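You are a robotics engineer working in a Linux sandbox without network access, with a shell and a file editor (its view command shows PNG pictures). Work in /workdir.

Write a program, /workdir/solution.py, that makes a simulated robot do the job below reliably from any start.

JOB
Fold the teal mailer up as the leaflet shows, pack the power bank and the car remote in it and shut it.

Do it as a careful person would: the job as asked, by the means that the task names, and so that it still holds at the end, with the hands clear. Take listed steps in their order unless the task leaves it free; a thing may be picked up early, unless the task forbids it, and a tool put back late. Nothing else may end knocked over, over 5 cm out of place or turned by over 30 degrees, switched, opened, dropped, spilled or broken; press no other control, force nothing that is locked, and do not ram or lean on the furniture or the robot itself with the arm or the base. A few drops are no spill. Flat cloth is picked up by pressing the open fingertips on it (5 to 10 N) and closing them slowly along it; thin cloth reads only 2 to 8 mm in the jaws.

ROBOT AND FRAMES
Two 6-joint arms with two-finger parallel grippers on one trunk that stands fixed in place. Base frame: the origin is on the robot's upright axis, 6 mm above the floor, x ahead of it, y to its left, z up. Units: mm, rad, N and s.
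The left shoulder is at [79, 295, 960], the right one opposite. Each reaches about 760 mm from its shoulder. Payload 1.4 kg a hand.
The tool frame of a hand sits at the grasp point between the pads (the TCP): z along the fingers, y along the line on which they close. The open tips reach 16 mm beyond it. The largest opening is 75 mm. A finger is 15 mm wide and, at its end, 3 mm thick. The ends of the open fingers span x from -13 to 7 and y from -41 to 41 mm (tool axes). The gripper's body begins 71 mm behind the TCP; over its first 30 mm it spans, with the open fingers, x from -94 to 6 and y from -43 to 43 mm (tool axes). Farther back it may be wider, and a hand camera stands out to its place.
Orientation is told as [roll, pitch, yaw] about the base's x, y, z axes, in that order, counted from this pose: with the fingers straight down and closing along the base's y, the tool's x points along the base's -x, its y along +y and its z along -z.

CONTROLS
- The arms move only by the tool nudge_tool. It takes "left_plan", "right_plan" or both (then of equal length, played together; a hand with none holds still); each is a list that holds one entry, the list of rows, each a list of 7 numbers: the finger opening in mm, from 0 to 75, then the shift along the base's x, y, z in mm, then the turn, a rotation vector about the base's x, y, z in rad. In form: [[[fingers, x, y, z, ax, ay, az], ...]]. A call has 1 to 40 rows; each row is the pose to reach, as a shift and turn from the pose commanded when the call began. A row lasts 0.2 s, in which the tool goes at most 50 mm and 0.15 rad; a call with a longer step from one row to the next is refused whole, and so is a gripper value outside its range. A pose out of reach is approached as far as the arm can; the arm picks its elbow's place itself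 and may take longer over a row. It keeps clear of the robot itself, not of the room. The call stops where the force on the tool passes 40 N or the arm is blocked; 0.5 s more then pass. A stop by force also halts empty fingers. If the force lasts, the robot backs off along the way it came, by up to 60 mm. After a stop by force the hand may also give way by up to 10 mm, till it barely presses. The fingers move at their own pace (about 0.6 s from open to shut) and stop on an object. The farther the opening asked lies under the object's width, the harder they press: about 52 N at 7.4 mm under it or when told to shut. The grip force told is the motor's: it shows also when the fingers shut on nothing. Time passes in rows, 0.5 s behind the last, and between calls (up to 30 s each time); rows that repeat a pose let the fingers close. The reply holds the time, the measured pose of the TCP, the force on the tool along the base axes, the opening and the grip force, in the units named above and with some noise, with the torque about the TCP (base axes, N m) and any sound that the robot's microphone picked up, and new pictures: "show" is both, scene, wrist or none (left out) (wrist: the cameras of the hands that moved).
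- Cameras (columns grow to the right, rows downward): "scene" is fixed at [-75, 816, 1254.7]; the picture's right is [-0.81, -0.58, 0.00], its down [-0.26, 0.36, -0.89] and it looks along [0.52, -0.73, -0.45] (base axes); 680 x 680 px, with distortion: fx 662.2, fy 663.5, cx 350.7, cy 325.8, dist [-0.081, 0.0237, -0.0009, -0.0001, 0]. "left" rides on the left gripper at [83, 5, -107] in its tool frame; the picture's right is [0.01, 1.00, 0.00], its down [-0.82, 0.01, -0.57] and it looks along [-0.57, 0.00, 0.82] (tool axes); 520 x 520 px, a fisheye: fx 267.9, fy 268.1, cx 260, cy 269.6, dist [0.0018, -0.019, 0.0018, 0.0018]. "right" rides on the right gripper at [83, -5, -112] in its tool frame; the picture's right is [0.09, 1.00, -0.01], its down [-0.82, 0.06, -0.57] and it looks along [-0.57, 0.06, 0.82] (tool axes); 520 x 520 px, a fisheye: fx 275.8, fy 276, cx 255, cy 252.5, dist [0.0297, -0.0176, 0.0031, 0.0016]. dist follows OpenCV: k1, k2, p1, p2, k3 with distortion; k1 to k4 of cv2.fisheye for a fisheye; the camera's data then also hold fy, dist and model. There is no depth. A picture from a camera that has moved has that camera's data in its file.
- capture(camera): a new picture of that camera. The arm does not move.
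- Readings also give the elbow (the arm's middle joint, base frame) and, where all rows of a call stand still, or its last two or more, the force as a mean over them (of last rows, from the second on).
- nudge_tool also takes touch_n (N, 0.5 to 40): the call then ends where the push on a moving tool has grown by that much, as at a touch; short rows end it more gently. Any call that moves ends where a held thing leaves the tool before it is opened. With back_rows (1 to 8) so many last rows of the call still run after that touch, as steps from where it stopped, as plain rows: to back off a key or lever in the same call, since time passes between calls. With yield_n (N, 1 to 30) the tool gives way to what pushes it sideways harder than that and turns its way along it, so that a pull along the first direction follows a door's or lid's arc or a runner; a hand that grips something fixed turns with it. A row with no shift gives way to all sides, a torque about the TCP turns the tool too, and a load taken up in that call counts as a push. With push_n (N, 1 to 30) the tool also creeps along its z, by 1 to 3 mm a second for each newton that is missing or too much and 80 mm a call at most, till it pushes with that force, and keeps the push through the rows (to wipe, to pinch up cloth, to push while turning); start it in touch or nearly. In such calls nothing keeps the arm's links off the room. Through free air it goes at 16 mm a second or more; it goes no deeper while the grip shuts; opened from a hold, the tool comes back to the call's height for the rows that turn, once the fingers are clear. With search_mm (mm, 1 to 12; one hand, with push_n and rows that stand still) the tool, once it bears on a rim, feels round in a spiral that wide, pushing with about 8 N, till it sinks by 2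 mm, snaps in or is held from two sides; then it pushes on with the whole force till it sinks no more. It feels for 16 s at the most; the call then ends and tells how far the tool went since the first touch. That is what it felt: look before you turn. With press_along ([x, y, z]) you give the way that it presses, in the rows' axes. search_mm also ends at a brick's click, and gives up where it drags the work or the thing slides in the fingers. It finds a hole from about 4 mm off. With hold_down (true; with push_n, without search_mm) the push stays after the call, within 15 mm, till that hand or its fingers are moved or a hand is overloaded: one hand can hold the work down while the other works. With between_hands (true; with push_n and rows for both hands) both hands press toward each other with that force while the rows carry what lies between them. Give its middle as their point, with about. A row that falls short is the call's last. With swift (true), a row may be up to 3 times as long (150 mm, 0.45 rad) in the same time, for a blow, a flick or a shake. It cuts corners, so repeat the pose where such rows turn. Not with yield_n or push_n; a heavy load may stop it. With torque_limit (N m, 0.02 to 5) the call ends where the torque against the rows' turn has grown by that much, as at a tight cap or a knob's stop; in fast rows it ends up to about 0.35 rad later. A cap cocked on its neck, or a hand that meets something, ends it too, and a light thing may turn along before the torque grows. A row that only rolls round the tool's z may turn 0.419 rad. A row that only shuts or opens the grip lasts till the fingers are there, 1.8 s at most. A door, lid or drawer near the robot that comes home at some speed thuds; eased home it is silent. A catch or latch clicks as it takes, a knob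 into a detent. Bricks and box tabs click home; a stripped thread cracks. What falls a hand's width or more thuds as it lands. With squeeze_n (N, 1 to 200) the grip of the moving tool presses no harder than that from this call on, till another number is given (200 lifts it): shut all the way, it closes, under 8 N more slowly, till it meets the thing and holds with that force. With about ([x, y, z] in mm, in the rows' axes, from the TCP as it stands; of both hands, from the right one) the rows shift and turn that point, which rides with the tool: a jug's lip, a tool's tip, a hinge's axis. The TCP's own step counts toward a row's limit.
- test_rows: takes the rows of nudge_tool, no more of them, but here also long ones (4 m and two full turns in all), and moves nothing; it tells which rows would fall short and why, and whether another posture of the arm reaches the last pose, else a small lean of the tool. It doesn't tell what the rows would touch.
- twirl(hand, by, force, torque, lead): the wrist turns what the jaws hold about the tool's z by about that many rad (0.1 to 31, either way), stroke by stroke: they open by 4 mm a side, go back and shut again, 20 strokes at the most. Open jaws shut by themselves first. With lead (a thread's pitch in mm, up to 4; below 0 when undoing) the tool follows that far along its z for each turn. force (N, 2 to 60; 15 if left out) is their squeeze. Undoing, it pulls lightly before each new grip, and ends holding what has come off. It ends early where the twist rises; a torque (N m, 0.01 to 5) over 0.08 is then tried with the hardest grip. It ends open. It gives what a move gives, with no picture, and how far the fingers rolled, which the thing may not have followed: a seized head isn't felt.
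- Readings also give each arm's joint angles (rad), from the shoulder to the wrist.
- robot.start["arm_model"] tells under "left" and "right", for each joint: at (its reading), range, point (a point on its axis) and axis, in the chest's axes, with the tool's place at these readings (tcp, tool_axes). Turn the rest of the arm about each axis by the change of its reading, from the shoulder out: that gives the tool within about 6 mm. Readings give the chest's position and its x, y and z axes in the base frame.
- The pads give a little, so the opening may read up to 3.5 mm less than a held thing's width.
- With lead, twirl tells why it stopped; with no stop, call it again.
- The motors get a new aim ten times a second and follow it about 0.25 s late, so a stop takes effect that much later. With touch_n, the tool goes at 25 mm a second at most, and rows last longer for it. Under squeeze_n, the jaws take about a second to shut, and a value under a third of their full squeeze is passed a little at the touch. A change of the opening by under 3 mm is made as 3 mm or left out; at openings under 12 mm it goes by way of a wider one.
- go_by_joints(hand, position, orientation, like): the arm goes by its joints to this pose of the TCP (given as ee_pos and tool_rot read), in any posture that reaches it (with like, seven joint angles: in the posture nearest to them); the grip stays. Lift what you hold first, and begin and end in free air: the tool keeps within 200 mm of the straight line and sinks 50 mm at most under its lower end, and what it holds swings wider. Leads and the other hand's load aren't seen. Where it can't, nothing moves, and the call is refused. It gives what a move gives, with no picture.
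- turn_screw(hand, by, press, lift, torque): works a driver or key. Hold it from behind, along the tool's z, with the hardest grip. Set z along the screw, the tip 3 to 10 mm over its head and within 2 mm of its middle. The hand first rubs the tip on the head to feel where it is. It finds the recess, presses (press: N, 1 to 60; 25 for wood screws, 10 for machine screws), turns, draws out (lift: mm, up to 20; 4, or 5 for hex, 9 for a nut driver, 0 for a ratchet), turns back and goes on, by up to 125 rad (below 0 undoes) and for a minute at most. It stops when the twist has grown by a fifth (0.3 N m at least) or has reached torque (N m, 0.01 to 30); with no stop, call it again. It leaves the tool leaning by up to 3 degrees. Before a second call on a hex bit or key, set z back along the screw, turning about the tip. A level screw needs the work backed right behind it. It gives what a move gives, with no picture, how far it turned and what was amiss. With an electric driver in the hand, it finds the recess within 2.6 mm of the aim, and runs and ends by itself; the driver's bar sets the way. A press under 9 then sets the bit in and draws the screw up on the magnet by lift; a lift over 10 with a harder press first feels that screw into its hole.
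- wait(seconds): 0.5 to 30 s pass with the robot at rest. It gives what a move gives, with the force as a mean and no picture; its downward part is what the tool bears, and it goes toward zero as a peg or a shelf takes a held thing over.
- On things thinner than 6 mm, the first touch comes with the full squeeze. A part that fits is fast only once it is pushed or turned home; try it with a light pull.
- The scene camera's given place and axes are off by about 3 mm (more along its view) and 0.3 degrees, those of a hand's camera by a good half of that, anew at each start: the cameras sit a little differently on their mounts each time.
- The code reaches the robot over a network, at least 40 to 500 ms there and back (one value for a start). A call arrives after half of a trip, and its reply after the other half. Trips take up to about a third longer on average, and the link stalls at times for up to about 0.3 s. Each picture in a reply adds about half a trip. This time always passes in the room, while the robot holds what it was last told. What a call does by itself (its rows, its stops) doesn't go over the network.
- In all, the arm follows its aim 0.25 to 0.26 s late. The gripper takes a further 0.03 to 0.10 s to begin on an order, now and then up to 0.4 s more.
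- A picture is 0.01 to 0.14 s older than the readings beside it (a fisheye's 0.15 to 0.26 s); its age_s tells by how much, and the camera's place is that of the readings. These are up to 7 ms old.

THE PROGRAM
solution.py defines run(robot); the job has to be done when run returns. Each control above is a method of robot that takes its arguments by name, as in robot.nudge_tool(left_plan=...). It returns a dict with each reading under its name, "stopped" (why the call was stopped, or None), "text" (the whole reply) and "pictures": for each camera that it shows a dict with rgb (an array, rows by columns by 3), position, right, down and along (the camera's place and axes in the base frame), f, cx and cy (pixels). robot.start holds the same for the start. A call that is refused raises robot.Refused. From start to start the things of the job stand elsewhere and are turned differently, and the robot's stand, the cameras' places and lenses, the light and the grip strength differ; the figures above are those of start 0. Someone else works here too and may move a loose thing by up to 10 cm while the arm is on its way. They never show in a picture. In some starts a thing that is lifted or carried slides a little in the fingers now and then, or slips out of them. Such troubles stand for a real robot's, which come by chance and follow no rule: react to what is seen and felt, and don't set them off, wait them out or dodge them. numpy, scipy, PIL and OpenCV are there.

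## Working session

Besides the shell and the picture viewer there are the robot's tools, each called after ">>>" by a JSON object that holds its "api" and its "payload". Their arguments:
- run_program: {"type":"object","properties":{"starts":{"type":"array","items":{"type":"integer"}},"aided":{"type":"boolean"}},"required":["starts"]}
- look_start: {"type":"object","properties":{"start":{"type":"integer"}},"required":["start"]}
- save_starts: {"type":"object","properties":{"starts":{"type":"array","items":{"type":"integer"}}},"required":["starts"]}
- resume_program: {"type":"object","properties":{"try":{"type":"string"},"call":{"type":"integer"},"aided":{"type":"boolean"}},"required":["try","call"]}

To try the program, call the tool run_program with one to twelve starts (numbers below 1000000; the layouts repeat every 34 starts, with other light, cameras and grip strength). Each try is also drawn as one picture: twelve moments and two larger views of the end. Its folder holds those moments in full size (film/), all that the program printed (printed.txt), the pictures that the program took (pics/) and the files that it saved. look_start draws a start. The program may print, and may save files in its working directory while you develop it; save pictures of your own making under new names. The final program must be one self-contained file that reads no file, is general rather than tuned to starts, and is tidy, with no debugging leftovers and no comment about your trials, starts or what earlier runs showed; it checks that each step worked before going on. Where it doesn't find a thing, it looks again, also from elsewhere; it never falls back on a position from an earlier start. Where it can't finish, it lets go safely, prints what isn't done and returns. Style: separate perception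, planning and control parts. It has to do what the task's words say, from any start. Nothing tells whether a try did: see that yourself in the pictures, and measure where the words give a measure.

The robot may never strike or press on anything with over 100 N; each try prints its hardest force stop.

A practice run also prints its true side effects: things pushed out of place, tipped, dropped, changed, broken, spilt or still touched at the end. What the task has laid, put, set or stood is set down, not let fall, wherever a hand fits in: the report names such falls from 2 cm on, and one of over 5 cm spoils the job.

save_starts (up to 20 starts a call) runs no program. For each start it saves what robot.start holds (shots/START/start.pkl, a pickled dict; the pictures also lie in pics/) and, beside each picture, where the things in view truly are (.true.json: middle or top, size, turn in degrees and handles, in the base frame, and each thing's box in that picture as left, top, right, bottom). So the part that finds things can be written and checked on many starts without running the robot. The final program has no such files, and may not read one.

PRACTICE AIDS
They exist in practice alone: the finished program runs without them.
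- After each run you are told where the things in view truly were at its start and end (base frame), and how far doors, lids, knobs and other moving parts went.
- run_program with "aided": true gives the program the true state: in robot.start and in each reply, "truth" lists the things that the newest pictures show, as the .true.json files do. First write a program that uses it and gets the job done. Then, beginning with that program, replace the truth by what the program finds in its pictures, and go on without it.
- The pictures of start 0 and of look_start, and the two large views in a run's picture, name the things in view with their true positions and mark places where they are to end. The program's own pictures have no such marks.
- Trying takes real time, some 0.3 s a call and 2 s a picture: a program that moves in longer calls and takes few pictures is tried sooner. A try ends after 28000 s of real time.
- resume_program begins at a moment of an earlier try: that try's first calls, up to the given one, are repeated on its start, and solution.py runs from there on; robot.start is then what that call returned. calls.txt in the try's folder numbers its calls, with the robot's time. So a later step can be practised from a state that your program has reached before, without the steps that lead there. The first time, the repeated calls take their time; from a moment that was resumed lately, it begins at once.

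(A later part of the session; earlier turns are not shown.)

```bash
cd /workdir && cat src/f_planning.py
```

```text
# ================================================================ planning

class Frame:
    """Axes to plan in. With side -1 they are mirrored in x, and the hands change places."""

    def __init__(self, place, side=1):
        self.place, self.side = place, side
        self.left, self.right = HANDS[::side]
        self.axes = place[:3, :3] @ np.diag([side, 1, 1])

    def way(self, point, turn, on=tip(), opening=None, force=None):
        """The way that puts the tool's point `on` at `point`, where it exerts `force`."""
        tcp = self.axes @ (np.asarray(point, float) - turn @ on) + self.place[:3, 3]
        if force is not None:
            force = self.axes @ np.asarray(force, float)
            force = np.r_[force, np.cross(self.axes @ turn @ on, force)]
        return Way(pose(self.axes @ turn @ np.diag([1, self.side, 1]), tcp), opening, force)

    def watch(self, point, azimuth, lean, distance, opening=None):
        """The way from which a hand's camera has a point in plain view."""
        return self.way(point, leaning(azimuth, lean), np.array([55, 0, distance]), opening)

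    def locate(self, tool, on=tip()):
        return self.axes.T @ (apply(tool, on * [1, self.side, 1]) - self.place[:3, 3])


BASE = Frame(np.eye(4))
CORNER = tip(0, 7)


def braced(hold, push):
    """The way of a holding hand that also takes up the level part of the other hand's push."""
    force = -push.force[:3] * [1, 1, 0]
    return hold._replace(force=hold.force + np.r_[force, np.cross(push.pose[:3, 3] - hold.pose[:3, 3], force)])


# ---------------------------------------------------------------- looking around

def rest_way(hand, height):
    return Way(pose(leaning(180), [300, OUTWARD[hand] * 390, height + 200]))


def survey_ways(hand, height):
    """Where a hand looks at its half of the table from."""
    s = OUTWARD[hand]
    return [Way(pose(leaning(180 + s * turn, lean), [x, s * y, height + z]), 75)
            for x, y, z, turn, lean in ((290, 500, 220, 35, 5), (450, 450, 230, 20, 28), (260, 310, 220, 0, 0),
                                        (440, 240, 240, -10, 25), (370, 90, 220, -30, 8))]


def calibration_ways(rig, hand, blank):
    """Poses of widely differing lean and spin from which a hand sees the flat blank."""
    middle = apply(blank, [0, 40, 0])
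    azimuth = rig.azimuth(hand, middle)
    ways = []
    for aside, lean, spin, height, back in (
            (0, 16, 0, 70, 0), (0, 16, 80, 80, 0), (0, 45, 85, 70, 40), (0, 68, 88, 110, 60), (70, 40, 0, 110, 0),
            (75, 40, -75, 80, 40), (0, -18, 0, 90, 100), (0, 30, 0, 130, 130), (0, 62, 0, 130, 90), (-75, 40, 75, 80, 40),
            (-70, 40, 0, 110, 0), (0, 68, -88, 110, 60), (0, 45, -85, 70, 40), (0, 16, -80, 80, 0), (0, 8, 0, 150, 110)):
        turn = leaning(azimuth + aside, lean, spin)
        point = middle + UP * height + turn[:, 0] * [1, 1, 0] * (110 if aside and not spin else 0)
        nearer = (BASE.way(point + rz(azimuth) @ [far, 0, 0], turn) for far in range(back, back + 200, 20))
        ways += [way for way in [next((way for way in nearer if rig.reaches(hand, [way], 0.12)), None)] if way]
    return ways


def blank_watch_way(rig, hand, blank):
    """Where a hand sees the flat blank from and leaves room for the other."""
    point = apply(blank, HUB) + [0, OUTWARD[hand] * 115, 0]
    return BASE.watch(point, rig.azimuth(hand, point), 25, 110, 0)


def overview_way(rig, hand, place):
    """Where a hand sees the mailer from, clear of it however far it is folded."""
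    point = place[:3, 3] + [0, OUTWARD[hand] * 90, 50]
    return BASE.watch(point, rig.azimuth(hand, point) - OUTWARD[hand] * 15, 32, 190)


def crosswise_watch_ways(frame):
    return {frame.left: [frame.watch([0, 170, 40], 145, 25, 130)], frame.right: [frame.watch([0, -60, 20], 220, 30, 140)]}


def box_watch_way(frame):
    return frame.watch([55, 0, 45], -45, 45, 150)


def floor_watch_way(frame):
    return frame.watch([0, -32, 0], 0, 8, 130)


def lid_watch_way(frame):
    return frame.watch([0, -10, WALL], -20, 66, 190)


def item_watch_way(rig, hand, item):
    return BASE.watch(item.place[:3, 3], rig.azimuth(hand, item.place[:3, 3]), 20, 190, 75)


def aside_way(frame):
    """Where the frame's right hand waits beside the box."""
    return frame.way([230, -40, 150], leaning(-45, 40))


# ---------------------------------------------------------------- the work place
# The walls at the lid's side and opposite are folded with the blank crosswise, the rest with its front to the robot.

HUB = np.array([0, 15, 0.0])


def work_places(table, blank):
    """The side that the lid is turned to, and the mailer's places for the two parts of the folding."""
    middles = corners(np.arange(365, 495, 5), [0], [blank[2, 3]])
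    lack = np.maximum(0, 120 - table.room(middles)) ** 2 + np.maximum(0, 235 - table.clearance(middles)) ** 2
    middle = middles[np.argmin(lack + np.abs(middles[:, 0] - 405))]
    side = 1 if blank[0, 0] > 0 else -1
    return side, pose(rz(90 - 90 * side), middle - [0, 55 * side, 0]), pose(rz(-90), np.maximum(middle, [425, 0, 0]))


def slid(blank, shift, turn):
    """The blank's place after a shift and a turn about its hub."""
    return displaced(blank @ pose(place=HUB), np.r_[shift, UP * np.radians(turn)]) @ pose(place=-HUB)


def slide_between(blank, goal):
    return (apply(goal, HUB) - apply(blank, HUB)) * [1, 1, 0], wrap(bearing(goal[:, 0]) - bearing(blank[:, 0]))


def swept(*places):
    """Points that the flat blank's rim passes on its way through the places."""
    return np.vstack([apply(slid(start, *(whole * part for whole in slide_between(start, end))), BLANK.rim[::6])
                      for start, end in zip(places, places[1:]) for part in np.linspace(0, 1, 7)])


def drag_stroke(rig, table, blank, goal):
    """For each hand, the ways down onto the flat blank and those that drag it some way toward its goal."""
    shift, turn = slide_between(blank, goal)
    shift, turn = shift * min(1.3, 80 / (np.linalg.norm(shift) + 1e-6)), np.clip(turn * 1.3, -60, 60)

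    def tracks(shift_share, turn_share):
        return np.array([[apply(blank, HUB) + shift * shift_share * part + rz(turn * turn_share * (part - 0.5)) @ [0, s, 0]
                          for part in np.linspace(0, 1, 7)] for s in (100, -100)])

    def merit(shares):
        rim = apply(slid(blank, 0.75 * shift * shares[0], 0.7 * turn * shares[1]), BLANK.rim)
        gain = np.linalg.norm(shift) * shares[0] + abs(turn) * shares[1]
        return gain / 5 + min(25, table.room(tracks(*shares).reshape(-1, 3)).min()) + min(15, table.clearance(rim).min()) / 3

    down, drag = {}, {}
    for hand, track in zip(HANDS, tracks(*max(((1, 1), (1, 0.5), (1, 0.1), (0.5, 1), (0.1, 1)), key=merit))):
        lean = leaning(rig.azimuth(hand, track[3]), 11)
        pulls = np.gradient(track, axis=0)
        pulls *= 7 / (np.linalg.norm(pulls, axis=1, keepdims=True) + 0.5)
        down[hand] = [BASE.way(track[0] + UP * z, lean, CORNER, 0) for z in (40, 10)]
        drag[hand] = [BASE.way(point, lean, CORNER, force=DOWN * 11 + pull)
                      for point, pull in [(track[0], 0), *zip(track, pulls)]]
    return down, drag


# ---------------------------------------------------------------- the items

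# How an item is taken: the tool's pose in the item's frame, and the hand's lean along the item.
Grasp = namedtuple('Grasp', 'tool lean')

PACKING_LEANS = {BANK: (20, 27, 13, 34, 6), REMOTE: (38, 32, 44)}


def grasp_way(item, grasp, height=0, opening=None):
    return Way(shifted(item.place @ grasp.tool, UP * height), opening)


def aligned(item, other):
    """The item with its frame turned end for end if that is nearer to the other's."""
    return item._replace(place=item.place @ pose(rz(180 * (item.place[:, 0] @ other.place[:, 0] < 0))))


def wide_opening(item):
    return min(75, item.size[1] + 24)


def hover_way(item, grasp, back):
    return Way(item.place @ grasp.tool @ pose(place=[-0.2 * back, 0, -back]), wide_opening(item))


def choose_grasp(rig, hand, item, for_packing):
    """The best grasp across an item that the hand can reach, or None."""
    leans = PACKING_LEANS[item.name] if for_packing else (25, 35, 15, 45, 5, 55, -8)
    slants = ((0, 0), (4, 0)) if for_packing else ((0, 0), (4, 0), (7, 0), (7, 10), (10, 10), (13, 15))
    for (roll, skew), lean in itertools.product(slants, leans):
        for end, rolled, skewed in itertools.product((0, 180), {roll, -roll}, {skew, -skew}):
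            height = 4 - item.size[2] / 2 + max(0, wide_opening(item) / 2 * sin(roll) - 2)
            point = rz(end) @ [np.interp(lean, (8, 38), (8, 1)), 0, height]
            grasp = Grasp(BASE.way(point, rx(rolled) @ leaning(end + skewed, lean), CORNER).pose, lean)
            if rig.reaches(hand, [grasp_way(item, grasp), hover_way(item, grasp, 35)], 0.04):
                return grasp
    return None


def parking_place(rig, hand, table, item, grasp, busy):
    """The item on free table, away from the busy points, where the hand can set it down and take it again."""
    places = Ground.PLACES[::5, ::5].reshape(-1, 3) + UP * item.place[2, 3]
    places = places[places[:, 1] * OUTWARD[hand] > 100]
    margins = table.room(places) - 70, table.clearance(places) - 130, spatial.KDTree(busy).query(places)[0] - 125
    reach = np.linalg.norm((places - rig.arms[hand].points[0])[:, :2], axis=1)
    costs = (np.minimum(margins, 0) ** 2).sum(axis=0) / 4 + np.linalg.norm(places - item.place[:3, 3], axis=1) + abs(reach - 420)
    end = bearing(grasp.tool[:, 0])
    for place, aside in itertools.product(places[np.argsort(costs)[:80]], (0, 25, -25)):
        parked = item._replace(place=pose(rz(rig.azimuth(hand, place) + aside - end), place))
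        if rig.reaches(hand, [grasp_way(parked, grasp, height) for height in (0, 30)]) and choose_grasp(rig, hand, parked, True):
            return parked
    raise Trouble('there is no free place for the ' + item.name)


def packing_ways(frame, item, grasp, extent):
    """Ways for an item that is to end `extent` from the box's middle: beside the box, down into it, and out again."""
    length, width, height = item.size
    middle = inverse(grasp.tool)[:3, 3] * [1, 0, 1]
    if item.name == BANK:
        def at(dx, y, z, roll=14):
            return frame.way([extent - length / 2 + dx, y - 16 + 0.485 * width - width / 2 * cos(roll),
                              z + (CARD + height) / 2 + width / 2 * sin(roll)], rx(roll) @ leaning(0, grasp.lean), middle)
        return ([at(160, 0, 15), at(150, -10, 72), at(4, -3, 72)], [at(4, 0, 55), at(4, 14, 3), at(0, 14, 1), at(0, 14, 0)],
                [at(0, 8, 25), at(0, -5, 75), at(150, -20, 90)])

    def at(dx, y, z, roll=12):
        return frame.way([extent - width / 2 + dx, y, z + (CARD + height) / 2 + width / 2 * sin(roll)],
                         ry(-roll) @ leaning(270, np.clip(grasp.lean, 35, 41)), middle)
    return ([at(130, -10, 20, 0), at(120, -10, 75, 0), at(-8, -3, 72, 8)], [at(-8, 2, 25), at(0, 2, 3), at(0, 2, 0)],
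            [at(-4, 2, 20), at(-8, -10, 80, 8), at(150, -30, 100, 0)])


# ---------------------------------------------------------------- the front and the back wall

# A panel at the blank's rim: the side it lies on, where to take it, and where its free edge and its crease are.
Flap = namedtuple('Flap', 'name sign x edge crease')
FRONT_FLAP, TUCK_FLAP = Flap('front', -1, -25, LID, BACK), Flap('tuck', 1, 0, TUCK_END, TUCK)


def scoop_way(frame, flap, roll, span, jaws=None, height=0, ahead=0, press=25):
    """The inner one of two fingers `span` apart pins the card behind a flap's crease; rolling lifts the outer one."""
    s = flap.sign
    return frame.way([flap.x, s * (flap.crease - 14.5 + ahead), CARD / 2 + height], rx(s * roll) @ leaning(180, 8),
                     tip(-s * (span / 2 + 1.5), 7), jaws, press * np.array([0, -0.12 * s, -1]))


def sweep_way(frame, s, angle, roll, radius=46, push=0):
    """Shut fingers behind the front (s = -1) or the back wall (s = 1), which stands at `angle`."""
    bent = min(angle, 155)
    return frame.way([-22, s * (BACK + radius * cos(angle)), radius * sin(angle)], rx(-s * roll) @ leaning(180, 5),
                     tip(-3 * s), 0, push * np.array([0, -s * sin(bent), cos(bent)]))


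def pin_way(frame, point, roll, height=0, press=0):
    """Shut fingers, which lean to the front by `roll`, over or on a point of the floor."""
    return frame.way([*point, CARD / 2 + height], rx(roll) @ leaning(180, 10), CORNER, 0, DOWN * press)


# ---------------------------------------------------------------- the ears and the side walls

def hold_way(frame, wall=89, back=0, opening=None, press=0, pull=0, lean=45):
    """The frame's left hand at the front wall, which stands at the angle `wall`."""
    slope = rx(90 - wall)
    return frame.way([-40, FRONT, 0] + slope @ [-0.3 * back, 0, 32 + back], slope @ leaning(180, lean),
                     opening=opening, force=[-pull, 0, -press])


def poke_way(frame, point, azimuth, lean=50, force=None):
    """Shut fingers that come from the right, with a flat side to the back."""
    return frame.way(point, leaning(azimuth, lean, -90), opening=0, force=force)


def swing_way(frame, crease, s, angle, azimuth, radius, push=0, lean=50):
    """Shut fingers behind a flap that has swung by `angle` about an upright crease, to the front (s = 1) or back."""
    along, ahead = np.array([cos(angle), -s * sin(angle), 0]), np.array([-sin(angle), -s * cos(angle), 0])
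    return poke_way(frame, crease + along * radius - ahead * 5, azimuth, lean, ahead * push)


def ear_ways(frame, s):
    """Ways to behind the back (s = 1) or the front ear, those that fold it in, and those away from it."""
    def swing(*rows):
        return [swing_way(frame, [EAR, 54 * s, 16], s, *row) for row in rows]

    if s > 0:
        return ([poke_way(frame, [200, 20, 110], -10), poke_way(frame, [190, 100, 90], -10),
                 poke_way(frame, [165, 100, 55], -10), *swing((-60, -8, 46))],
                swing((-30, -5, 38), (0, -10, 38), (20, -15, 38, 1), (45, -25, 38, 2), (70, -35, 38, 2), (90, -40, 38, 2),
                      (115, -45, 36, 2), (140, -45, 34, 2), (160, -45, 34, 2)),
                [*swing((130, -45, 34), (95, -45, 34), (60, -45, 34)), poke_way(frame, [150, 10, 50], -35)])
    return ([poke_way(frame, [165, -40, 70], -20), poke_way(frame, [160, -105, 30], -20), *swing((-60, -20, 48))],
            swing((-30, -20, 40), (0, -20, 38, 1), (20, -20, 38, 1), (45, -20, 38, 2), (70, -20, 38, 2), (90, -15, 38, 2),
                  (115, -10, 36, 2), (140, -5, 34, 2), (155, 0, 34, 2)),
            [*swing((130, 0, 34), (95, 0, 34), (60, 0, 34)), poke_way(frame, [170, -20, 50], 0)])


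def tipped(frame, angle, lift):
    """The frame of the box when it is lifted, and tipped about its left edge."""
    edge = pose(place=[-SIDE * frame.side, 0, 0])
    return Frame(frame.place @ edge @ pose(ry(-angle * frame.side), UP * lift) @ inverse(edge), frame.side)


def side_way(frame, x, z, roll, span=0, force=None, y=-5, lean=35, jaws=None):
    """The inner one of two fingers `span` apart at a point of the cross section through the right side wall."""
    return frame.way([x, y, z], ry(roll) @ leaning(270, lean), tip(span / 2 + 1.5, 4), span if jaws is None else jaws, force)


def under_side_way(frame, angle, radius, push=0):
    """Shut fingers under the side wall, which stands at `angle`."""
    along, ahead = np.array([cos(angle), 0, sin(angle)]), np.array([-sin(angle), 0, cos(angle)])
    x, _, z = along * radius - ahead * 3
    return side_way(frame, SIDE + x, z, np.interp(angle, (35, 55, 90), (48, 45, 35)), force=ahead * push,
                    lean=np.interp(angle, (15, 35, 75), (10, 15, 35)))


def rolling_ways(frame, curled):
    """Ways to behind the side wall, those that stand it upright, and those that roll it into the box.

    The outer finger stays outside the wall while the inner one bends its top level and then the inner wall down.
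    """
    under, at = partial(under_side_way, frame), partial(side_way, frame)
    roll = [at(x, z, turn, span, [across, 0, -down]) for x, z, turn, span, across, down in (
        (86, 76, 35, 28, -4, 1), (78, 70, 35, 31, -5, 4), (73, 64, 35, 29, -4, 8), (72, 59, 35, 28, -2, 11),
        (72, 56, 35, 28, 0, 13), (66, 50, 28, 32, 1, 8), (64, 38, 15, 30, 1, 5), (68, 30, 0, 24, 0, 3),
        (74, 26, -4, 19, 0, 0), (78, 26, 0, 14, 0, 0))]
    if curled:
        return [under(45, 190), at(175, 72, 48, 36)], [at(100, 66, 48, 36), at(85, 68, 40, 36, [-2, 0, 0])], roll[1:]
    return [under(45, 190), under(22, 150), under(28, 95)], [under(55, 92, 1), under(75, 90, 1.5), under(90, 90, 2)], roll


# ---------------------------------------------------------------- the lid

def lid_grip_way(frame, back=0, opening=None, press=0):
    """The frame's left hand at the upright lid, across its wing."""
    turn = leaning(180, 70)
    return frame.way([-60, BACK, 110] - turn[:, 2] * back, turn, opening=opening, force=DOWN * press)


def fork_way(frame, x, span, jaws=None):
    """The frame's left hand takes the upright lid and its folded wing between the fingers."""
    return frame.way([x, 56 + span / 8, 93 - 0.2 * x], leaning(180, 78), tip(span / 2 + 1.5),
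                     span if jaws is None else jaws, np.zeros(3))


def wing_ways(frame, end, push):
    """Ways to behind the right wing of the upright lid, those that fold it to `end`, and those away from it."""
    def swing(*rows):
        return [swing_way(frame, [WING, BACK, 104], 1, *row, lean=72) for row in rows]

    return ([poke_way(frame, [190, 20, 120], -15, 72), poke_way(frame, [170, 82, 104], -10, 72), *swing((-30, -8, 38))],
            swing((10, -12, 38, push / 2), *[(*row, push) for row in (
                (35, -20, 38), (62, -32, 38), (90, -40, 38), (115, -45, 36), (138, -50, 35), (end, -55, 35))]),
            [*swing((130, -45, 34), (95, -45, 34), (60, -45, 34)), poke_way(frame, [150, 10, 104], -35, 72)])


def spread_way(frame, x, y):
    """Shut fingers that reach in between the wings from the front."""
    return frame.way([x, y, 112], leaning(-75, 65), opening=0)


def on_lid(lid, along):
    """A point on the middle line of the lid, which has come down by the angle `lid`."""
    return np.array([0, BACK, WALL]) + rx(lid) @ [0, 0, along]


def tuck_ways(frame, push):
    """Ways to behind the upright lid's tuck flap, those that fold it with one finger, and those away from it."""
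    def at(angle, force=0, x=15):
        return frame.way(on_lid(0, TUCK - LID) + rx(angle) @ [x, 3, 41], leaning(0, 50), tip(24, 7), 45,
                         rx(angle) @ [0, -force, 0])

    return ([at(-10, x=170), at(-10)], [at(20, push / 2)] + [at(angle, push) for angle in (45, 70, 92, 114, 132)],
            [at(110), at(80), at(45), at(45, x=170)])


def wedge_way(frame, lid, tuck, press=None, span=None, x=0, gap=0, lag=10):
    """The left hand's front finger holds the tuck flap at its angle while the rear one lies on the lid."""
    slant = np.interp(lid, (0, 20, 60), (12, 8, 3)) if press is None else -0.7 * max(0, lid - 5)
    press = 330 / (82 * sin(lid + slant) + 20 * cos(lid + slant)) if press is None else press
    span = (35 * sin(tuck) + 1.5 * (1 - cos(tuck))) / cos(lag) if span is None else span
    return frame.way(on_lid(lid, TUCK - LID) + rx(lid + tuck) @ [x, CARD / 2 + gap, 35],
                     rx(lid - lag) @ leaning(180, np.interp(lid, (0, 50), (50, 25))), tip(-span / 2, 7), span,
                     rx(-slant) @ DOWN * press)


def shut_way(frame, lid, press=0, roll=0, span=70):
    """The left hand's rear finger on the lid."""
    return frame.way(on_lid(lid, 80) + rx(lid) @ [0, CARD / 2, 0], rx(roll) @ leaning(180, 20), tip(span / 2, 7), span,
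                     rx(lid) @ [0, -press, 0])
```

```bash
cd /workdir && sed -n 1,300p src/g_job.py
```

```text
# ================================================================ the job

def attempts(done, count, failure):
    """Count the tries at a step until its check passes."""
    for number in range(count):
        if done():
            return
        yield number
    if not done():
        raise Trouble(failure)


def both(part, value):
    return {side + ' ' + part: value for side in (LEFT, RIGHT)}


class Job:
    def __init__(self, robot):
        self.rig = Rig(robot)
        self.eyes = Eyes(self.rig)
        self.side = self.crosswise = self.facing = None
        self.packed, self.covered = set(), 0

    def frame(self, side=1):
        return Frame(self.eyes.mailer.place, side)

    def angle(self, crease):
        return self.eyes.mailer.angles[crease]

    # ------------------------------------------------------------ looking

    def look_from(self, plans):
        self.rig.run(plans, speed=40, turn=0.14, dwell=4)
        return [self.eyes.view(hand) for hand in plans]

    def rest(self, *hands):
        self.rig.run({hand: [rest_way(hand, self.eyes.surface)] for hand in hands})

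    def retreat(self):
        """Let go of whatever is held, and take the hands out of the way."""
        rig = self.rig
        for hand in HANDS:
            tool = rig.true_pose(hand)
            opening = min(75, rig.opening(hand) + 20) if rig.opening(hand) > 1 else None
            away = shifted(tool @ pose(place=[0, 0, -70]), UP * 30)
            for ways in ([Way(tool, opening)] * 4, [Way(away)], [rest_way(hand, self.eyes.surface)]):
                with contextlib.suppress(Halted):
                    rig.move(hand, *ways, speed=20, squeeze_n=200)

    def tour(self, hand, ways):
        """The views from those of the ways that the hand gets to."""
        for way in ways:
            try:
                yield from self.look_from({hand: [way]})
            except Halted:
                self.rest(hand)

    def examine(self, plans):
        """Take hands to where they see the mailer and find it; failing that, from higher up."""
        for higher in (40, 40, None):
            views = self.look_from(plans)
            if self.eyes.follow_mailer(views):
                return views
            if higher is None:
                raise NotSeen('the mailer is not to be made out')
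            plans = {hand: [Way(shifted(ways[-1].pose, [0, OUTWARD[hand] * 30, higher]))] for hand, ways in plans.items()}

    def find_blank(self):
        """Find the flat blank with both hands at once, which ties their calibrations together."""
        rig, eyes = self.rig, self.eyes
        for plans in ({hand: [blank_watch_way(rig, hand, eyes.mailer.place)] for hand in HANDS},
                      {hand: survey_ways(hand, eyes.surface)[3:4] for hand in HANDS}):
            if any([eyes.sight_blank(view) for view in self.look_from(plans)]):
                return
        raise NotSeen('the flat mailer is not to be seen')

    def survey(self):
        eyes, views = self.eyes, []
        self.rest(*HANDS)
        for hand in HANDS:
            eyes.touched = True
            for plan in (lambda: survey_ways(hand, eyes.surface), lambda: calibration_ways(self.rig, hand, eyes.mailer.place)):
                for view in self.tour(hand, plan()):
                    eyes.sight_blank(view)
                    views.append(view)
                if eyes.mailer is None:
                    raise NotSeen('the flat mailer is not to be seen')
            self.rest(hand)
        self.find_blank()
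        eyes.map_table(views)
        self.side, self.crosswise, self.facing = work_places(eyes.table, eyes.mailer.place)

    # ------------------------------------------------------------ handling the items

    def hand_for(self, name):
        others = [item.place[1, 3] for other, item in self.eyes.items.items() if other != name]
        return LEFT if self.eyes.items[name].place[1, 3] > np.clip(sum(others), -100, 100) else RIGHT

    def look_around_for(self, name):
        views = []
        self.rest(*HANDS)
        for hand in HANDS:
            views += self.tour(hand, survey_ways(hand, self.eyes.surface)[:4])
            self.rest(hand)
        if not self.eyes.sight_item(views, name, sure=False):
            raise NotSeen('the %s is not to be seen' % name)

    def look_again_for(self, name):
        hand, items = self.hand_for(name), self.eyes.items
        if not self.eyes.sight_item(self.look_from({hand: [item_watch_way(self.rig, hand, items[name])]}), name, sure=False):
            del items[name]

    def reach_for(self, name):
        """Bring a hand to just above an item, looking again on the way.

        Gives the hand, the grasp, and whether the item can be packed in that grasp.
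        """
        rig, eyes, height = self.rig, self.eyes, 100
        for _ in range(10):
            if name not in eyes.items:
                self.look_around_for(name)
            item, hand = eyes.items[name], self.hand_for(name)
            best = choose_grasp(rig, hand, item, True)
            grasp = best or choose_grasp(rig, hand, item, False)
            if grasp is None:
                break
            way = hover_way(item, grasp, height)
            if not eyes.sight_item(self.look_from({hand: [way]}), name, sure=True):
                self.look_again_for(name)
                height = 100
                continue
            off = np.linalg.norm(eyes.items[name].place[:3, 3] - item.place[:3, 3])
            if off < 4 and height < 100:
                eyes.items[name] = aligned(eyes.items[name], item)
                return hand, grasp, best is not None
            height = 35 if off < 20 else 100
        raise Trouble('the %s is not to be reached' % name)

    def holds(self, hand, item):
        return self.rig.jaws[hand] < 5 and -6 < self.rig.opening(hand) - item.size[1] < 4

    def check_hold(self, hand, item):
        if not self.holds(hand, item):
            raise Dropped('the %s is not in the fingers' % item.name)

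    def pick_up(self, hand, item, grasp):
        self.rig.move(hand, grasp_way(item, grasp), speed=10, dwell=1, squeeze_n=200)
        self.rig.move(hand, grasp_way(item, grasp, 0, 0), dwell=3, carrying=True)
        self.check_hold(hand, item)
        self.rig.move(hand, grasp_way(item, grasp, 18), speed=10, carrying=True)
        self.check_hold(hand, item)

    def set_aside(self, hand, item, grasp, busy):
        parked = parking_place(self.rig, hand, self.eyes.table, item, grasp, busy)
        self.rig.move(hand, grasp_way(parked, grasp, 18), speed=20, turn=0.1, carrying=True)
        self.rig.move(hand, grasp_way(parked, grasp, -1), speed=6, dwell=2, carrying=True)
        self.check_hold(hand, item)
        self.rig.move(hand, grasp_way(parked, grasp, 0, wide_opening(item)), dwell=2)
        self.eyes.items[item.name] = parked
        if not self.eyes.sight_item(self.look_from({hand: [hover_way(parked, grasp, 100)]}), item.name, sure=False):
            del self.eyes.items[item.name]

    def handle(self, name, done, busy, pack):
        """Take an item and pack it or set it aside, anew whenever it is missed or lost."""
        rig = self.rig
        for _ in attempts(done, 7, 'the %s could not be moved' % name):
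            hand, grasp, packable = self.reach_for(name)
            item = self.eyes.items[name]
            try:
                self.pick_up(hand, item, grasp)
                if pack and packable:
                    self.put_in(hand, item, grasp)
                else:
                    self.set_aside(hand, item, grasp, busy)
            except (Dropped, Halted):
                if self.holds(hand, item):
                    rig.rise([hand], self.eyes.surface + 100 - rig.true_pose(hand)[2, 3])
                    rig.move(hand, grasp_way(item, grasp, 75), speed=20, turn=0.1)
                    rig.move(hand, grasp_way(item, grasp), speed=8, dwell=2)
                rig.move(hand, Way(rig.true_pose(hand), item.size[1] + 10), dwell=3)
                rig.rise([hand], 100)
            self.rest(hand)
            if pack and packable:
                self.look_into_box(item)

    def clear_space(self):
        items, busy = self.eyes.items, swept(self.eyes.mailer.place, self.crosswise, self.facing)
        for name in USUAL_SIZES:
            self.rest(*HANDS)
            if name in items:
                self.look_again_for(name)
            self.handle(name, lambda: name in items and np.linalg.norm(busy - items[name].place[:3, 3], axis=1).min() > 100,
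                        busy, pack=False)
        self.rest(*HANDS)

    def put_in(self, hand, item, grasp):
        rig, frame = self.rig, self.frame(-OUTWARD[hand])
        sizes = {**USUAL_SIZES, **{name: item.size for name, item in self.eyes.items.items()}}
        beside, down, out = packing_ways(frame, item, grasp, (sizes[BANK][0] + sizes[REMOTE][1] + 2) / 2)
        rig.move(hand, *beside, speed=20, turn=0.1, carrying=True)
        rig.move(hand, *down, speed=8, dwell=2, carrying=True)
        self.check_hold(hand, item)
        rig.move(hand, down[-1]._replace(opening=item.size[1] + 6), dwell=3)
        rig.move(hand, *out, speed=15)

    def look_into_box(self, item):
        """Count an item as packed if the box's floor is covered by that much more than before."""
        self.examine_box()
        self.rig.move(LEFT, aside_way(self.frame(-1)))
        covered = covered_area(*self.look_from({RIGHT: [floor_watch_way(self.frame())]}), self.eyes.mailer)
        if covered - self.covered > 0.4 * item.size[0] * item.size[1]:
            self.packed.add(item.name)
            self.covered = covered
        self.rig.move(RIGHT, aside_way(self.frame()))
        self.rest(*HANDS)

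    def pack(self):
        self.rest(*HANDS)
        for name in (REMOTE, BANK):
            self.handle(name, lambda: name in self.packed, swept(self.facing, self.facing), pack=True)

    # ------------------------------------------------------------ folding

    def lay_crosswise(self):
        rig, eyes = self.rig, self.eyes
        for stroke in range(14):
            self.find_blank()
            shift, turn = slide_between(eyes.mailer.place, self.crosswise)
            if max(np.linalg.norm(shift) / 2.5, abs(turn)) < max(5, stroke):
                return
            down, drag = drag_stroke(rig, eyes.table, eyes.mailer.place, self.crosswise)
            rig.run(down)
            rig.run(drag, speed=8)
            rig.rise(HANDS, 30)
            eyes.touched = True
        raise Trouble('the flat mailer could not be slid into reach')

    def lift_flap(self, hand, flap):
        """Crease a flap until it stands far enough off the table for fingers to get under it."""
        rig, span = self.rig, flap.edge - flap.crease + 17
        for attempt in attempts(lambda: self.angle(flap.name) > 13, 8, 'the %s flap could not be lifted' % flap.name):
            roll = (-2.8, -2.8, -3.8, -2)[attempt % 4]
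            self.examine({hand: [scoop_way(self.frame(self.side), flap, roll, span, span, z, press=0) for z in (70, 30)]})
            way = partial(scoop_way, self.frame(self.side), flap)
            self.eyes.expect({flap.name: (0, 10, 40)})
            rig.move(hand, way(roll, span, height=4, press=0), way(roll, span, press=0), way(roll, span), speed=5)
            rig.move(hand, way(roll, span - 6, span - 9), dwell=3)
            rig.move(hand, way(roll, span - 11, 40, ahead=3), dwell=2, squeeze_n=10)
            held = rig.opening(hand)
            rig.move(hand, *[way(angle, held, ahead=3) for angle in np.linspace(roll, 35, 6)[1:]], turn=0.13)
            rig.move(hand, Way(shifted(rig.true_pose(hand), UP * 5), 75), dwell=2, squeeze_n=200)
            self.examine({hand: [way(angle, held, height=z, press=0) for angle, z in ((35, 50), (0, 80))]})

    def raise_walls(self):
        if self.angle('back') < 70:
            self.fold_front()
            self.fold_back()
            self.release_front()

    def fold_front(self):
        """Fold the front wall right over; the frame's right hand stays on it and so pins the mailer to the table."""
        rig, frame = self.rig, self.frame(self.side)
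        for attempt in attempts(lambda: self.angle('front') > 135, 3, 'the front wall could not be folded'):
            if attempt:
                self.release_front()
            self.rest(frame.left)
            self.lift_flap(frame.right, FRONT_FLAP)
            frame = self.frame(self.side)
            sweep, pin = partial(sweep_way, frame, -1), partial(pin_way, frame, (0, 12), -35)
            rig.run({frame.left: [pin(60), pin(12)], frame.right: [sweep(45, 25, 110), sweep(11, 48, 76)]})
            rig.move(frame.left, pin(), pin(press=22), speed=6)
            self.eyes.expect({'front': (0, 160, 175), **both('front ear', (-90, -70, 0))})
            rig.move(frame.right, sweep(5, 48, 66), *[sweep(angle, 48) for angle in (7, 20, 40, 60, 80)], sweep(100, 45),
                     sweep(120, 40), sweep(140, 35), sweep(155, 30), sweep(168, 30),
                     pin_way(frame, (-22, -20), 42, 10, 12), pin_way(frame, (-22, -33), 55, 8, 20), speed=8)
            rig.rise([frame.left], 70)
            self.examine({frame.left: crosswise_watch_ways(frame)[frame.left]})

    def release_front(self):
        frame = self.frame(self.side)
        sweep = partial(sweep_way, frame, -1)
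        self.eyes.expect({'front': (0, 95, 120), **both('front ear', (-60, -42, 10))})
        self.rig.move(frame.right, sweep(150, 50, 30, 3), sweep(120, 45, 38), sweep(80, 45), sweep(55, 45, 60),
                      sweep(55, 45, 110), speed=10)
        self.examine(crosswise_watch_ways(frame))

    def fold_back(self):
        rig, hand = self.rig, self.frame(self.side).left
        for attempt in attempts(lambda: self.angle('back') > 82, 3, 'the back wall does not stand'):
            if self.angle('back') < 10:
                self.lift_flap(hand, TUCK_FLAP)
            frame = self.frame(self.side)
            sweep = partial(sweep_way, frame, 1)
            self.eyes.expect({'back': (0, 90, 115), 'lid': (-25, -2, 10), **both('back ear', (-60, -25, 10))})
            rig.move(hand, sweep(20, 20, 255), sweep(4, 48, 230))
            rig.move(hand, sweep(1.6, 48, 220), sweep(1.7, 48, 200), speed=8)
            rig.move(hand, *[sweep(*row) for row in (
                (10, 48, 196), (25, 48, 188), (45, 45, 182), (65, 45, 170), (85, 45, 150), (100, 45, 140), (115, 45, 135),
                (135, 45, 130))], speed=15)
            rig.move(hand, *[sweep(*row) for row in (
```

```bash
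cd /workdir && sed -n 300,570p src/g_job.py
```

```text
            rig.move(hand, *[sweep(*row) for row in (
                (138, 45, 90), (140, 40, 48, 3), (150, 30, 48, 6), (156, 22, 48, 10),
                (160, 15, 48, 15 + 3 * attempt))], speed=8, dwell=30)
            rig.move(hand, *[sweep(*row) for row in (
                (140, 40, 48, 2), (120, 45), (100, 48), (80, 48), (60, 48), (30, 48, 130))], speed=15)
            self.examine({hand: crosswise_watch_ways(frame)[hand]})

    def hold_front(self, frame, lean=45):
        """The frame's left hand takes the front wall."""
        rig, hand, way = self.rig, frame.left, partial(hold_way, frame, self.angle('front'), lean=lean)
        rig.move(hand, way(100, 40), way(45), squeeze_n=200)
        rig.move(hand, way(), speed=15, dwell=1)
        rig.move(hand, way(opening=0), dwell=3)
        self.check_card(frame.left)

    def check_card(self, hand):
        if not 0.9 < self.rig.opening(hand) < 12:
            raise Dropped('the card is not in the fingers')

    def let_go(self, frame, lean=45):
        self.rig.move(frame.left, Way(self.rig.true_pose(frame.left), 30), dwell=2)
        self.rig.move(frame.left, hold_way(frame, back=90, lean=lean))
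        self.examine_box()

    def faces_robot(self):
        shift, turn = slide_between(self.eyes.mailer.place, self.facing)
        return np.linalg.norm(shift) < 50 and abs(turn) < 15

    def turn_to_face(self):
        rig = self.rig
        for _ in attempts(self.faces_robot, 2, 'the box could not be turned'):
            frame = self.frame(self.side)
            lean = np.interp(frame.place[0, 3], (365, 490), (17, 32))
            self.rest(frame.right)
            rig.move(frame.left, *[frame.way(point, leaning(170, lean)) for point in (
                [-60, 170, 200], [-70, 100, 245], [-80, -40, 245])])
            self.hold_front(frame, lean)
            step = difference(self.facing, frame.place)
            frames = [Frame(displaced(frame.place, step * np.repeat([part ** 2, part], 3)), self.side)
                      for part in np.linspace(0, 1, 8)]
            rig.move(frame.left, *[hold_way(each, 86, 3, lean=lean) for each in frames],
                     hold_way(frames[-1], 86, lean=lean), turn=0.08)
            self.check_card(frame.left)
            self.eyes.mailer = self.eyes.mailer._replace(place=self.facing)
            self.let_go(frames[-1], lean)

    def holding(self, side, *steps):
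        """Do steps on one side of the box while the other hand holds the front wall upright."""
        frame = self.frame(side)
        self.rig.move(frame.right, aside_way(frame))
        self.hold_front(frame)
        self.rig.move(frame.left, hold_way(frame, press=6))
        for step in steps:
            step(side)
        self.let_go(self.frame(side))

    def fold_ears(self, side):
        hand = self.frame(side).right
        for s, ear in ((1, hand + ' back ear'), (-1, hand + ' front ear')):
            for _ in attempts(lambda: self.angle(ear) > 60, 3, 'the %s does not stay in' % ear):
                frame = self.frame(side)
                behind, fold, away = ear_ways(frame, s)
                self.eyes.expect({'back': (55, 82, 100), ear: (-50, 83, 110)})
                self.rig.move(hand, *behind)
                self.rig.move(hand, *fold, speed=12, dwell=5)
                self.rig.move(hand, *away)
                self.examine({hand: [box_watch_way(frame)]})

    def raise_side(self, side):
        rig, hand = self.rig, self.frame(side).right
        for _ in attempts(lambda: self.angle(hand + ' outer') > 30, 3, 'the %s side wall could not be raised' % hand):
            frame = self.frame(side)
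            under = partial(under_side_way, frame)
            self.eyes.expect({'back': (55, 82, 100), hand + ' outer': (0, 48, 70)})
            rig.run({frame.left: [hold_way(tipped(frame, 6, 4))], hand: [under(20, 157), under(4.4, 142)]})
            rig.move(hand, under(6, 104), speed=15)
            rig.run({frame.left: [hold_way(frame, press=6)], hand: [under(15, 100)]})
            rig.move(hand, under(35, 95, 1), under(55, 92, 1.5), under(75, 90, 2), under(90, 90, 2), under(97, 70, 3), speed=15)
            rig.move(hand, under(75, 90), under(55, 92), under(30, 95), under(22, 150), under(45, 190))
            self.examine({hand: [box_watch_way(frame)]})

    def right_back(self, side):
        for _ in range(2):
            if self.angle('back') < 87:
                frame = self.frame(side)
                self.eyes.expect({'back': (55, 88, 100)})
                self.rig.move(frame.right, *[poke_way(frame, point, -14) for point in (
                    [230, 0, 150], [220, 122, 90], [170, 122, 75], [92, 122, 80])])
                self.rig.move(frame.right, poke_way(frame, [92, 54, 80], -8), speed=12)
                self.rig.move(frame.right, *[poke_way(frame, point, -8) for point in (
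                    [92, 85, 80], [220, 85, 80], [230, 0, 150])])
                self.examine({frame.right: [box_watch_way(frame)]})

    def latch(self, frame, clicks):
        """Pinch the inner wall home, let its tabs sink in while one finger holds it there, and press until they click."""
        rig, hand, at = self.rig, frame.right, partial(side_way, frame)
        for outward in (6, 8, 10, 12):
            rig.move(hand, at(79, 28, 0, 10, jaws=0), dwell=4)
            rig.run({hand: [at(80, 26, -3, 10, [outward, 0, -4], jaws=0)],
                     frame.left: [hold_way(frame, press=6, pull=outward)]}, dwell=2)
            rig.move(hand, at(81, 26, -3, 13, [outward, 0, -4]), dwell=3)
            rig.move(hand, at(81, 16, -3, 13, [outward, 0, -6]), speed=2, dwell=2)
            rig.move(hand, at(80, 18, -2, 10, [outward, 0, -4], jaws=0), dwell=3)
            for z, press in ((16, 4), (13, 6), (10, 8), (8, 10), (6, 12)):
                if rig.clicks < clicks and rig.push(hand) < 28:
                    rig.run({hand: [at(79, z, 0, 10, DOWN * press, jaws=0)], frame.left: [hold_way(frame, press=6)]},
                            speed=3, dwell=2)
            if rig.clicks >= clicks:
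                return
            rig.move(hand, at(80, 20, -2, 13, [outward / 2, 0, 0]), dwell=2)
            rig.move(hand, at(79, 28, 0, 13), speed=4)

    def roll_side(self, side):
        rig, hand = self.rig, self.frame(side).right
        for _ in attempts(lambda: hand + ' inner' in self.eyes.locked, 4, 'the %s side wall does not latch' % hand):
            self.right_back(side)
            frame, clicks = self.frame(side), rig.clicks
            behind, upright, roll = rolling_ways(frame, self.angle(hand + ' top') + self.angle(hand + ' inner') > 30)
            self.eyes.expect({hand + ' outer': (20, 52, 90), hand + ' top': (0, 52, 90), hand + ' inner': (-10, 50, 110)})
            rig.move(hand, *behind)
            rig.move(hand, *upright, speed=15)
            for way in roll:
                rig.move(hand, way, speed=6, dwell=1)
                if rig.push(hand) > 20:
                    rig.rise([hand], 60)
                    break
            else:
                self.latch(frame, clicks + 2)
                if rig.clicks > clicks:
                    self.eyes.lock({hand + ' ' + part: angle for part, angle in LATCHED.items()})
                rig.move(hand, side_way(frame, 75, 20, 0, 20), dwell=3)
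                rig.move(hand, side_way(frame, 72, 75, 0, 26, y=-30))
            self.examine({hand: [box_watch_way(frame)]})

    # ------------------------------------------------------------ shutting

    def examine_box(self):
        self.examine({self.frame(side).right: [box_watch_way(self.frame(side))] for side in (1, -1)})

    def fold_against(self, frame, hold, ways, dwell):
        """The frame's right hand folds a flap while the left one braces the lid; where that gives way, it goes along."""
        rig, (behind, fold, away) = self.rig, ways
        in_hand = inverse(rig.true_pose(frame.left)) @ frame.place

        def taken_along(way):
            place = levelled(rig.true_pose(frame.left) @ in_hand, frame.place[2, 3])
            return way._replace(pose=place @ inverse(frame.place) @ way.pose)

        rig.move(frame.right, *behind)
        for way in fold:
            rig.run({frame.right: [taken_along(way)], frame.left: [braced(hold, way)]}, speed=12, dwell=dwell * (way is fold[-1]))
        rig.run({frame.right: [taken_along(way) for way in away], frame.left: [hold]}, speed=20)
        self.examine({frame.right: [box_watch_way(frame)]})

    def fold_wing(self, side, hold, least, end, dwell):
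        wing = self.frame(side).right + ' wing'
        for attempt in attempts(lambda: self.angle(wing) > least, 3, 'the lid\'s %s does not stay in' % wing):
            self.eyes.expect({wing: (0, least + 10, 120)})
            self.fold_against(self.frame(side), hold, wing_ways(self.frame(side), end, 3.5 + attempt), dwell)

    def fold_flaps(self):
        rig = self.rig
        self.examine_box()
        frame = self.frame()
        hold = lid_grip_way(frame, opening=0, press=5)
        rig.move(LEFT, lid_grip_way(frame, 130, 50), lid_grip_way(frame, 70), squeeze_n=200)
        rig.move(LEFT, lid_grip_way(frame), speed=15)
        rig.move(LEFT, lid_grip_way(frame, opening=0), dwell=3)
        self.check_card(LEFT)
        rig.move(LEFT, hold)
        for attempt in attempts(lambda: self.angle('tuck') > 60, 3, 'the tuck flap does not stay folded'):
            self.eyes.expect({'tuck': (0, 70, 110)})
            self.fold_against(self.frame(), hold, tuck_ways(self.frame(), 5.5 + attempt), 2)
        self.fold_wing(1, hold, 60, 150, 1)
        fork = partial(fork_way, self.frame(-1))
        rig.move(RIGHT, fork(-120, 35), fork(-90, 35))
        rig.move(RIGHT, fork(-45, 35), fork(-45, 20), speed=12)
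        rig.move(RIGHT, fork(-45, 8, 0), dwell=5)
        self.check_card(RIGHT)
        rig.move(LEFT, *[lid_grip_way(frame)] * 2, lid_grip_way(frame, opening=30), dwell=2)
        rig.move(LEFT, lid_grip_way(frame, 110))
        self.eyes.expect({'right wing': (171, 172, 173)})
        self.fold_wing(-1, fork(-45, 8, 0), 84, 168, 30)
        self.eyes.expect({'right wing': (30, 102, 120)})
        rig.move(RIGHT, fork(-45, 35), dwell=2)
        rig.move(RIGHT, fork(-90, 35), fork(-150, 35))
        self.examine_box()

    def spread_wings(self):
        """Ease each wing out until it stands square, so that it will pass between the side wall and the contents."""
        for side in (1, -1):
            hand = self.frame(side).right
            for attempt in attempts(lambda: self.angle(hand + ' wing') < 97, 3, 'the %s wing stands too far in' % hand):
                spread = partial(spread_way, self.frame(side))
                self.eyes.expect({hand + ' wing': (75, 93, 115)})
                self.rig.move(hand, spread(140, -30), spread(48, -20), spread(48, 10))
                self.rig.move(hand, spread(70 + 2 * attempt, 10), speed=6, dwell=1)
                self.rig.move(hand, spread(55, 10), spread(55, -20), spread(140, -40))
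                self.examine_box()

    def check_shut(self):
        views = self.examine({self.frame(side).right: [lid_watch_way(self.frame(side))] for side in (1, -1)})
        if min(teal_above(view, self.eyes.mailer.place) for view in views) > 0.15:
            raise Trouble('the lid does not stay shut')

    def shut(self):
        """Bring the lid down with the tuck flap held in, then press it home."""
        rig, frame, start = self.rig, self.frame(), np.clip(self.angle('lid'), 0, 90)
        wedge = partial(wedge_way, frame)
        self.eyes.expect({'lid': (-10, 90, 93), 'tuck': (-40, 88, 110)})
        rig.move(RIGHT, aside_way(frame))
        if start < 68:
            rig.move(LEFT, wedge(start, 65, 0, 50, -170, 25, 0), wedge(start, 65, 0, 50, 0, 20, 0),
                     wedge(start - 2, 68, 0, 50, lag=0))
            rig.move(LEFT, wedge(start, 85, 4, 48), wedge(start + 2, 105, 6, 42), wedge(start + 5, 124, 8), speed=8, dwell=1)
            rig.move(LEFT, *[wedge(lid, 124) for lid in np.linspace(min(68, start + 15), 68, 5)], speed=6)
            rig.move(LEFT, shut_way(frame, 70, 3, 35, 45), shut_way(frame, 74, 3), speed=8)
        else:
            rig.move(LEFT, shut_way(frame, 20), shut_way(frame, 60))
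        rig.move(LEFT, *[shut_way(frame, *row) for row in ((80, 6), (88, 7), (90, 12), (90, 22))], speed=4, dwell=5)
        rig.move(LEFT, *[shut_way(frame, lid) for lid in (90, 85, 75, 60)], speed=6)
        rig.move(LEFT, shut_way(frame, 30), box_watch_way(self.frame(-1)))
        self.check_shut()

    # ------------------------------------------------------------ the whole

    def steps(self):
        return [
            ('find the mailer', self.survey),
            ('clear the table around it', self.clear_space),
            ('slide it into reach', self.lay_crosswise),
            ('fold up the front and the back wall', self.raise_walls),
            ('turn the box', self.turn_to_face),
            ('fold the ears in', lambda: self.holding(self.side, self.fold_ears)),
            ('fold the first side wall', lambda: self.holding(-self.side, self.fold_ears, self.raise_side, self.roll_side)),
            ('fold the second side wall', lambda: self.holding(self.side, self.fold_ears, self.raise_side, self.roll_side)),
            ('pack the car remote and the power bank', self.pack),
            ('fold the flaps of the lid', self.fold_flaps),
            ('set its wings square', self.spread_wings),
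            ('shut the lid', self.shut)]

    def persist(self, step):
        """Do a step; where it goes wrong, let go, look at how things stand and begin it again."""
        for tries_left in (2, 1, 0):
            try:
                if tries_left < 2 and self.facing is not None:
                    self.examine({hand: [overview_way(self.rig, hand, self.eyes.mailer.place)] for hand in HANDS})
                return step()
            except Trouble as trouble:
                if not tries_left:
                    raise
                print('Trying again, as', trouble)
                self.retreat()


def run(robot):
    job = Job(robot)
    steps = job.steps()
    try:
        while steps:
            job.persist(steps[0][1])
            steps.pop(0)
        print('The mailer is folded, packed and shut.')
    except Trouble as trouble:
        print('Stopped, as %s. Not done: %s.' % (trouble, '; '.join(name for name, _ in steps)))
    finally:
        job.retreat()
```

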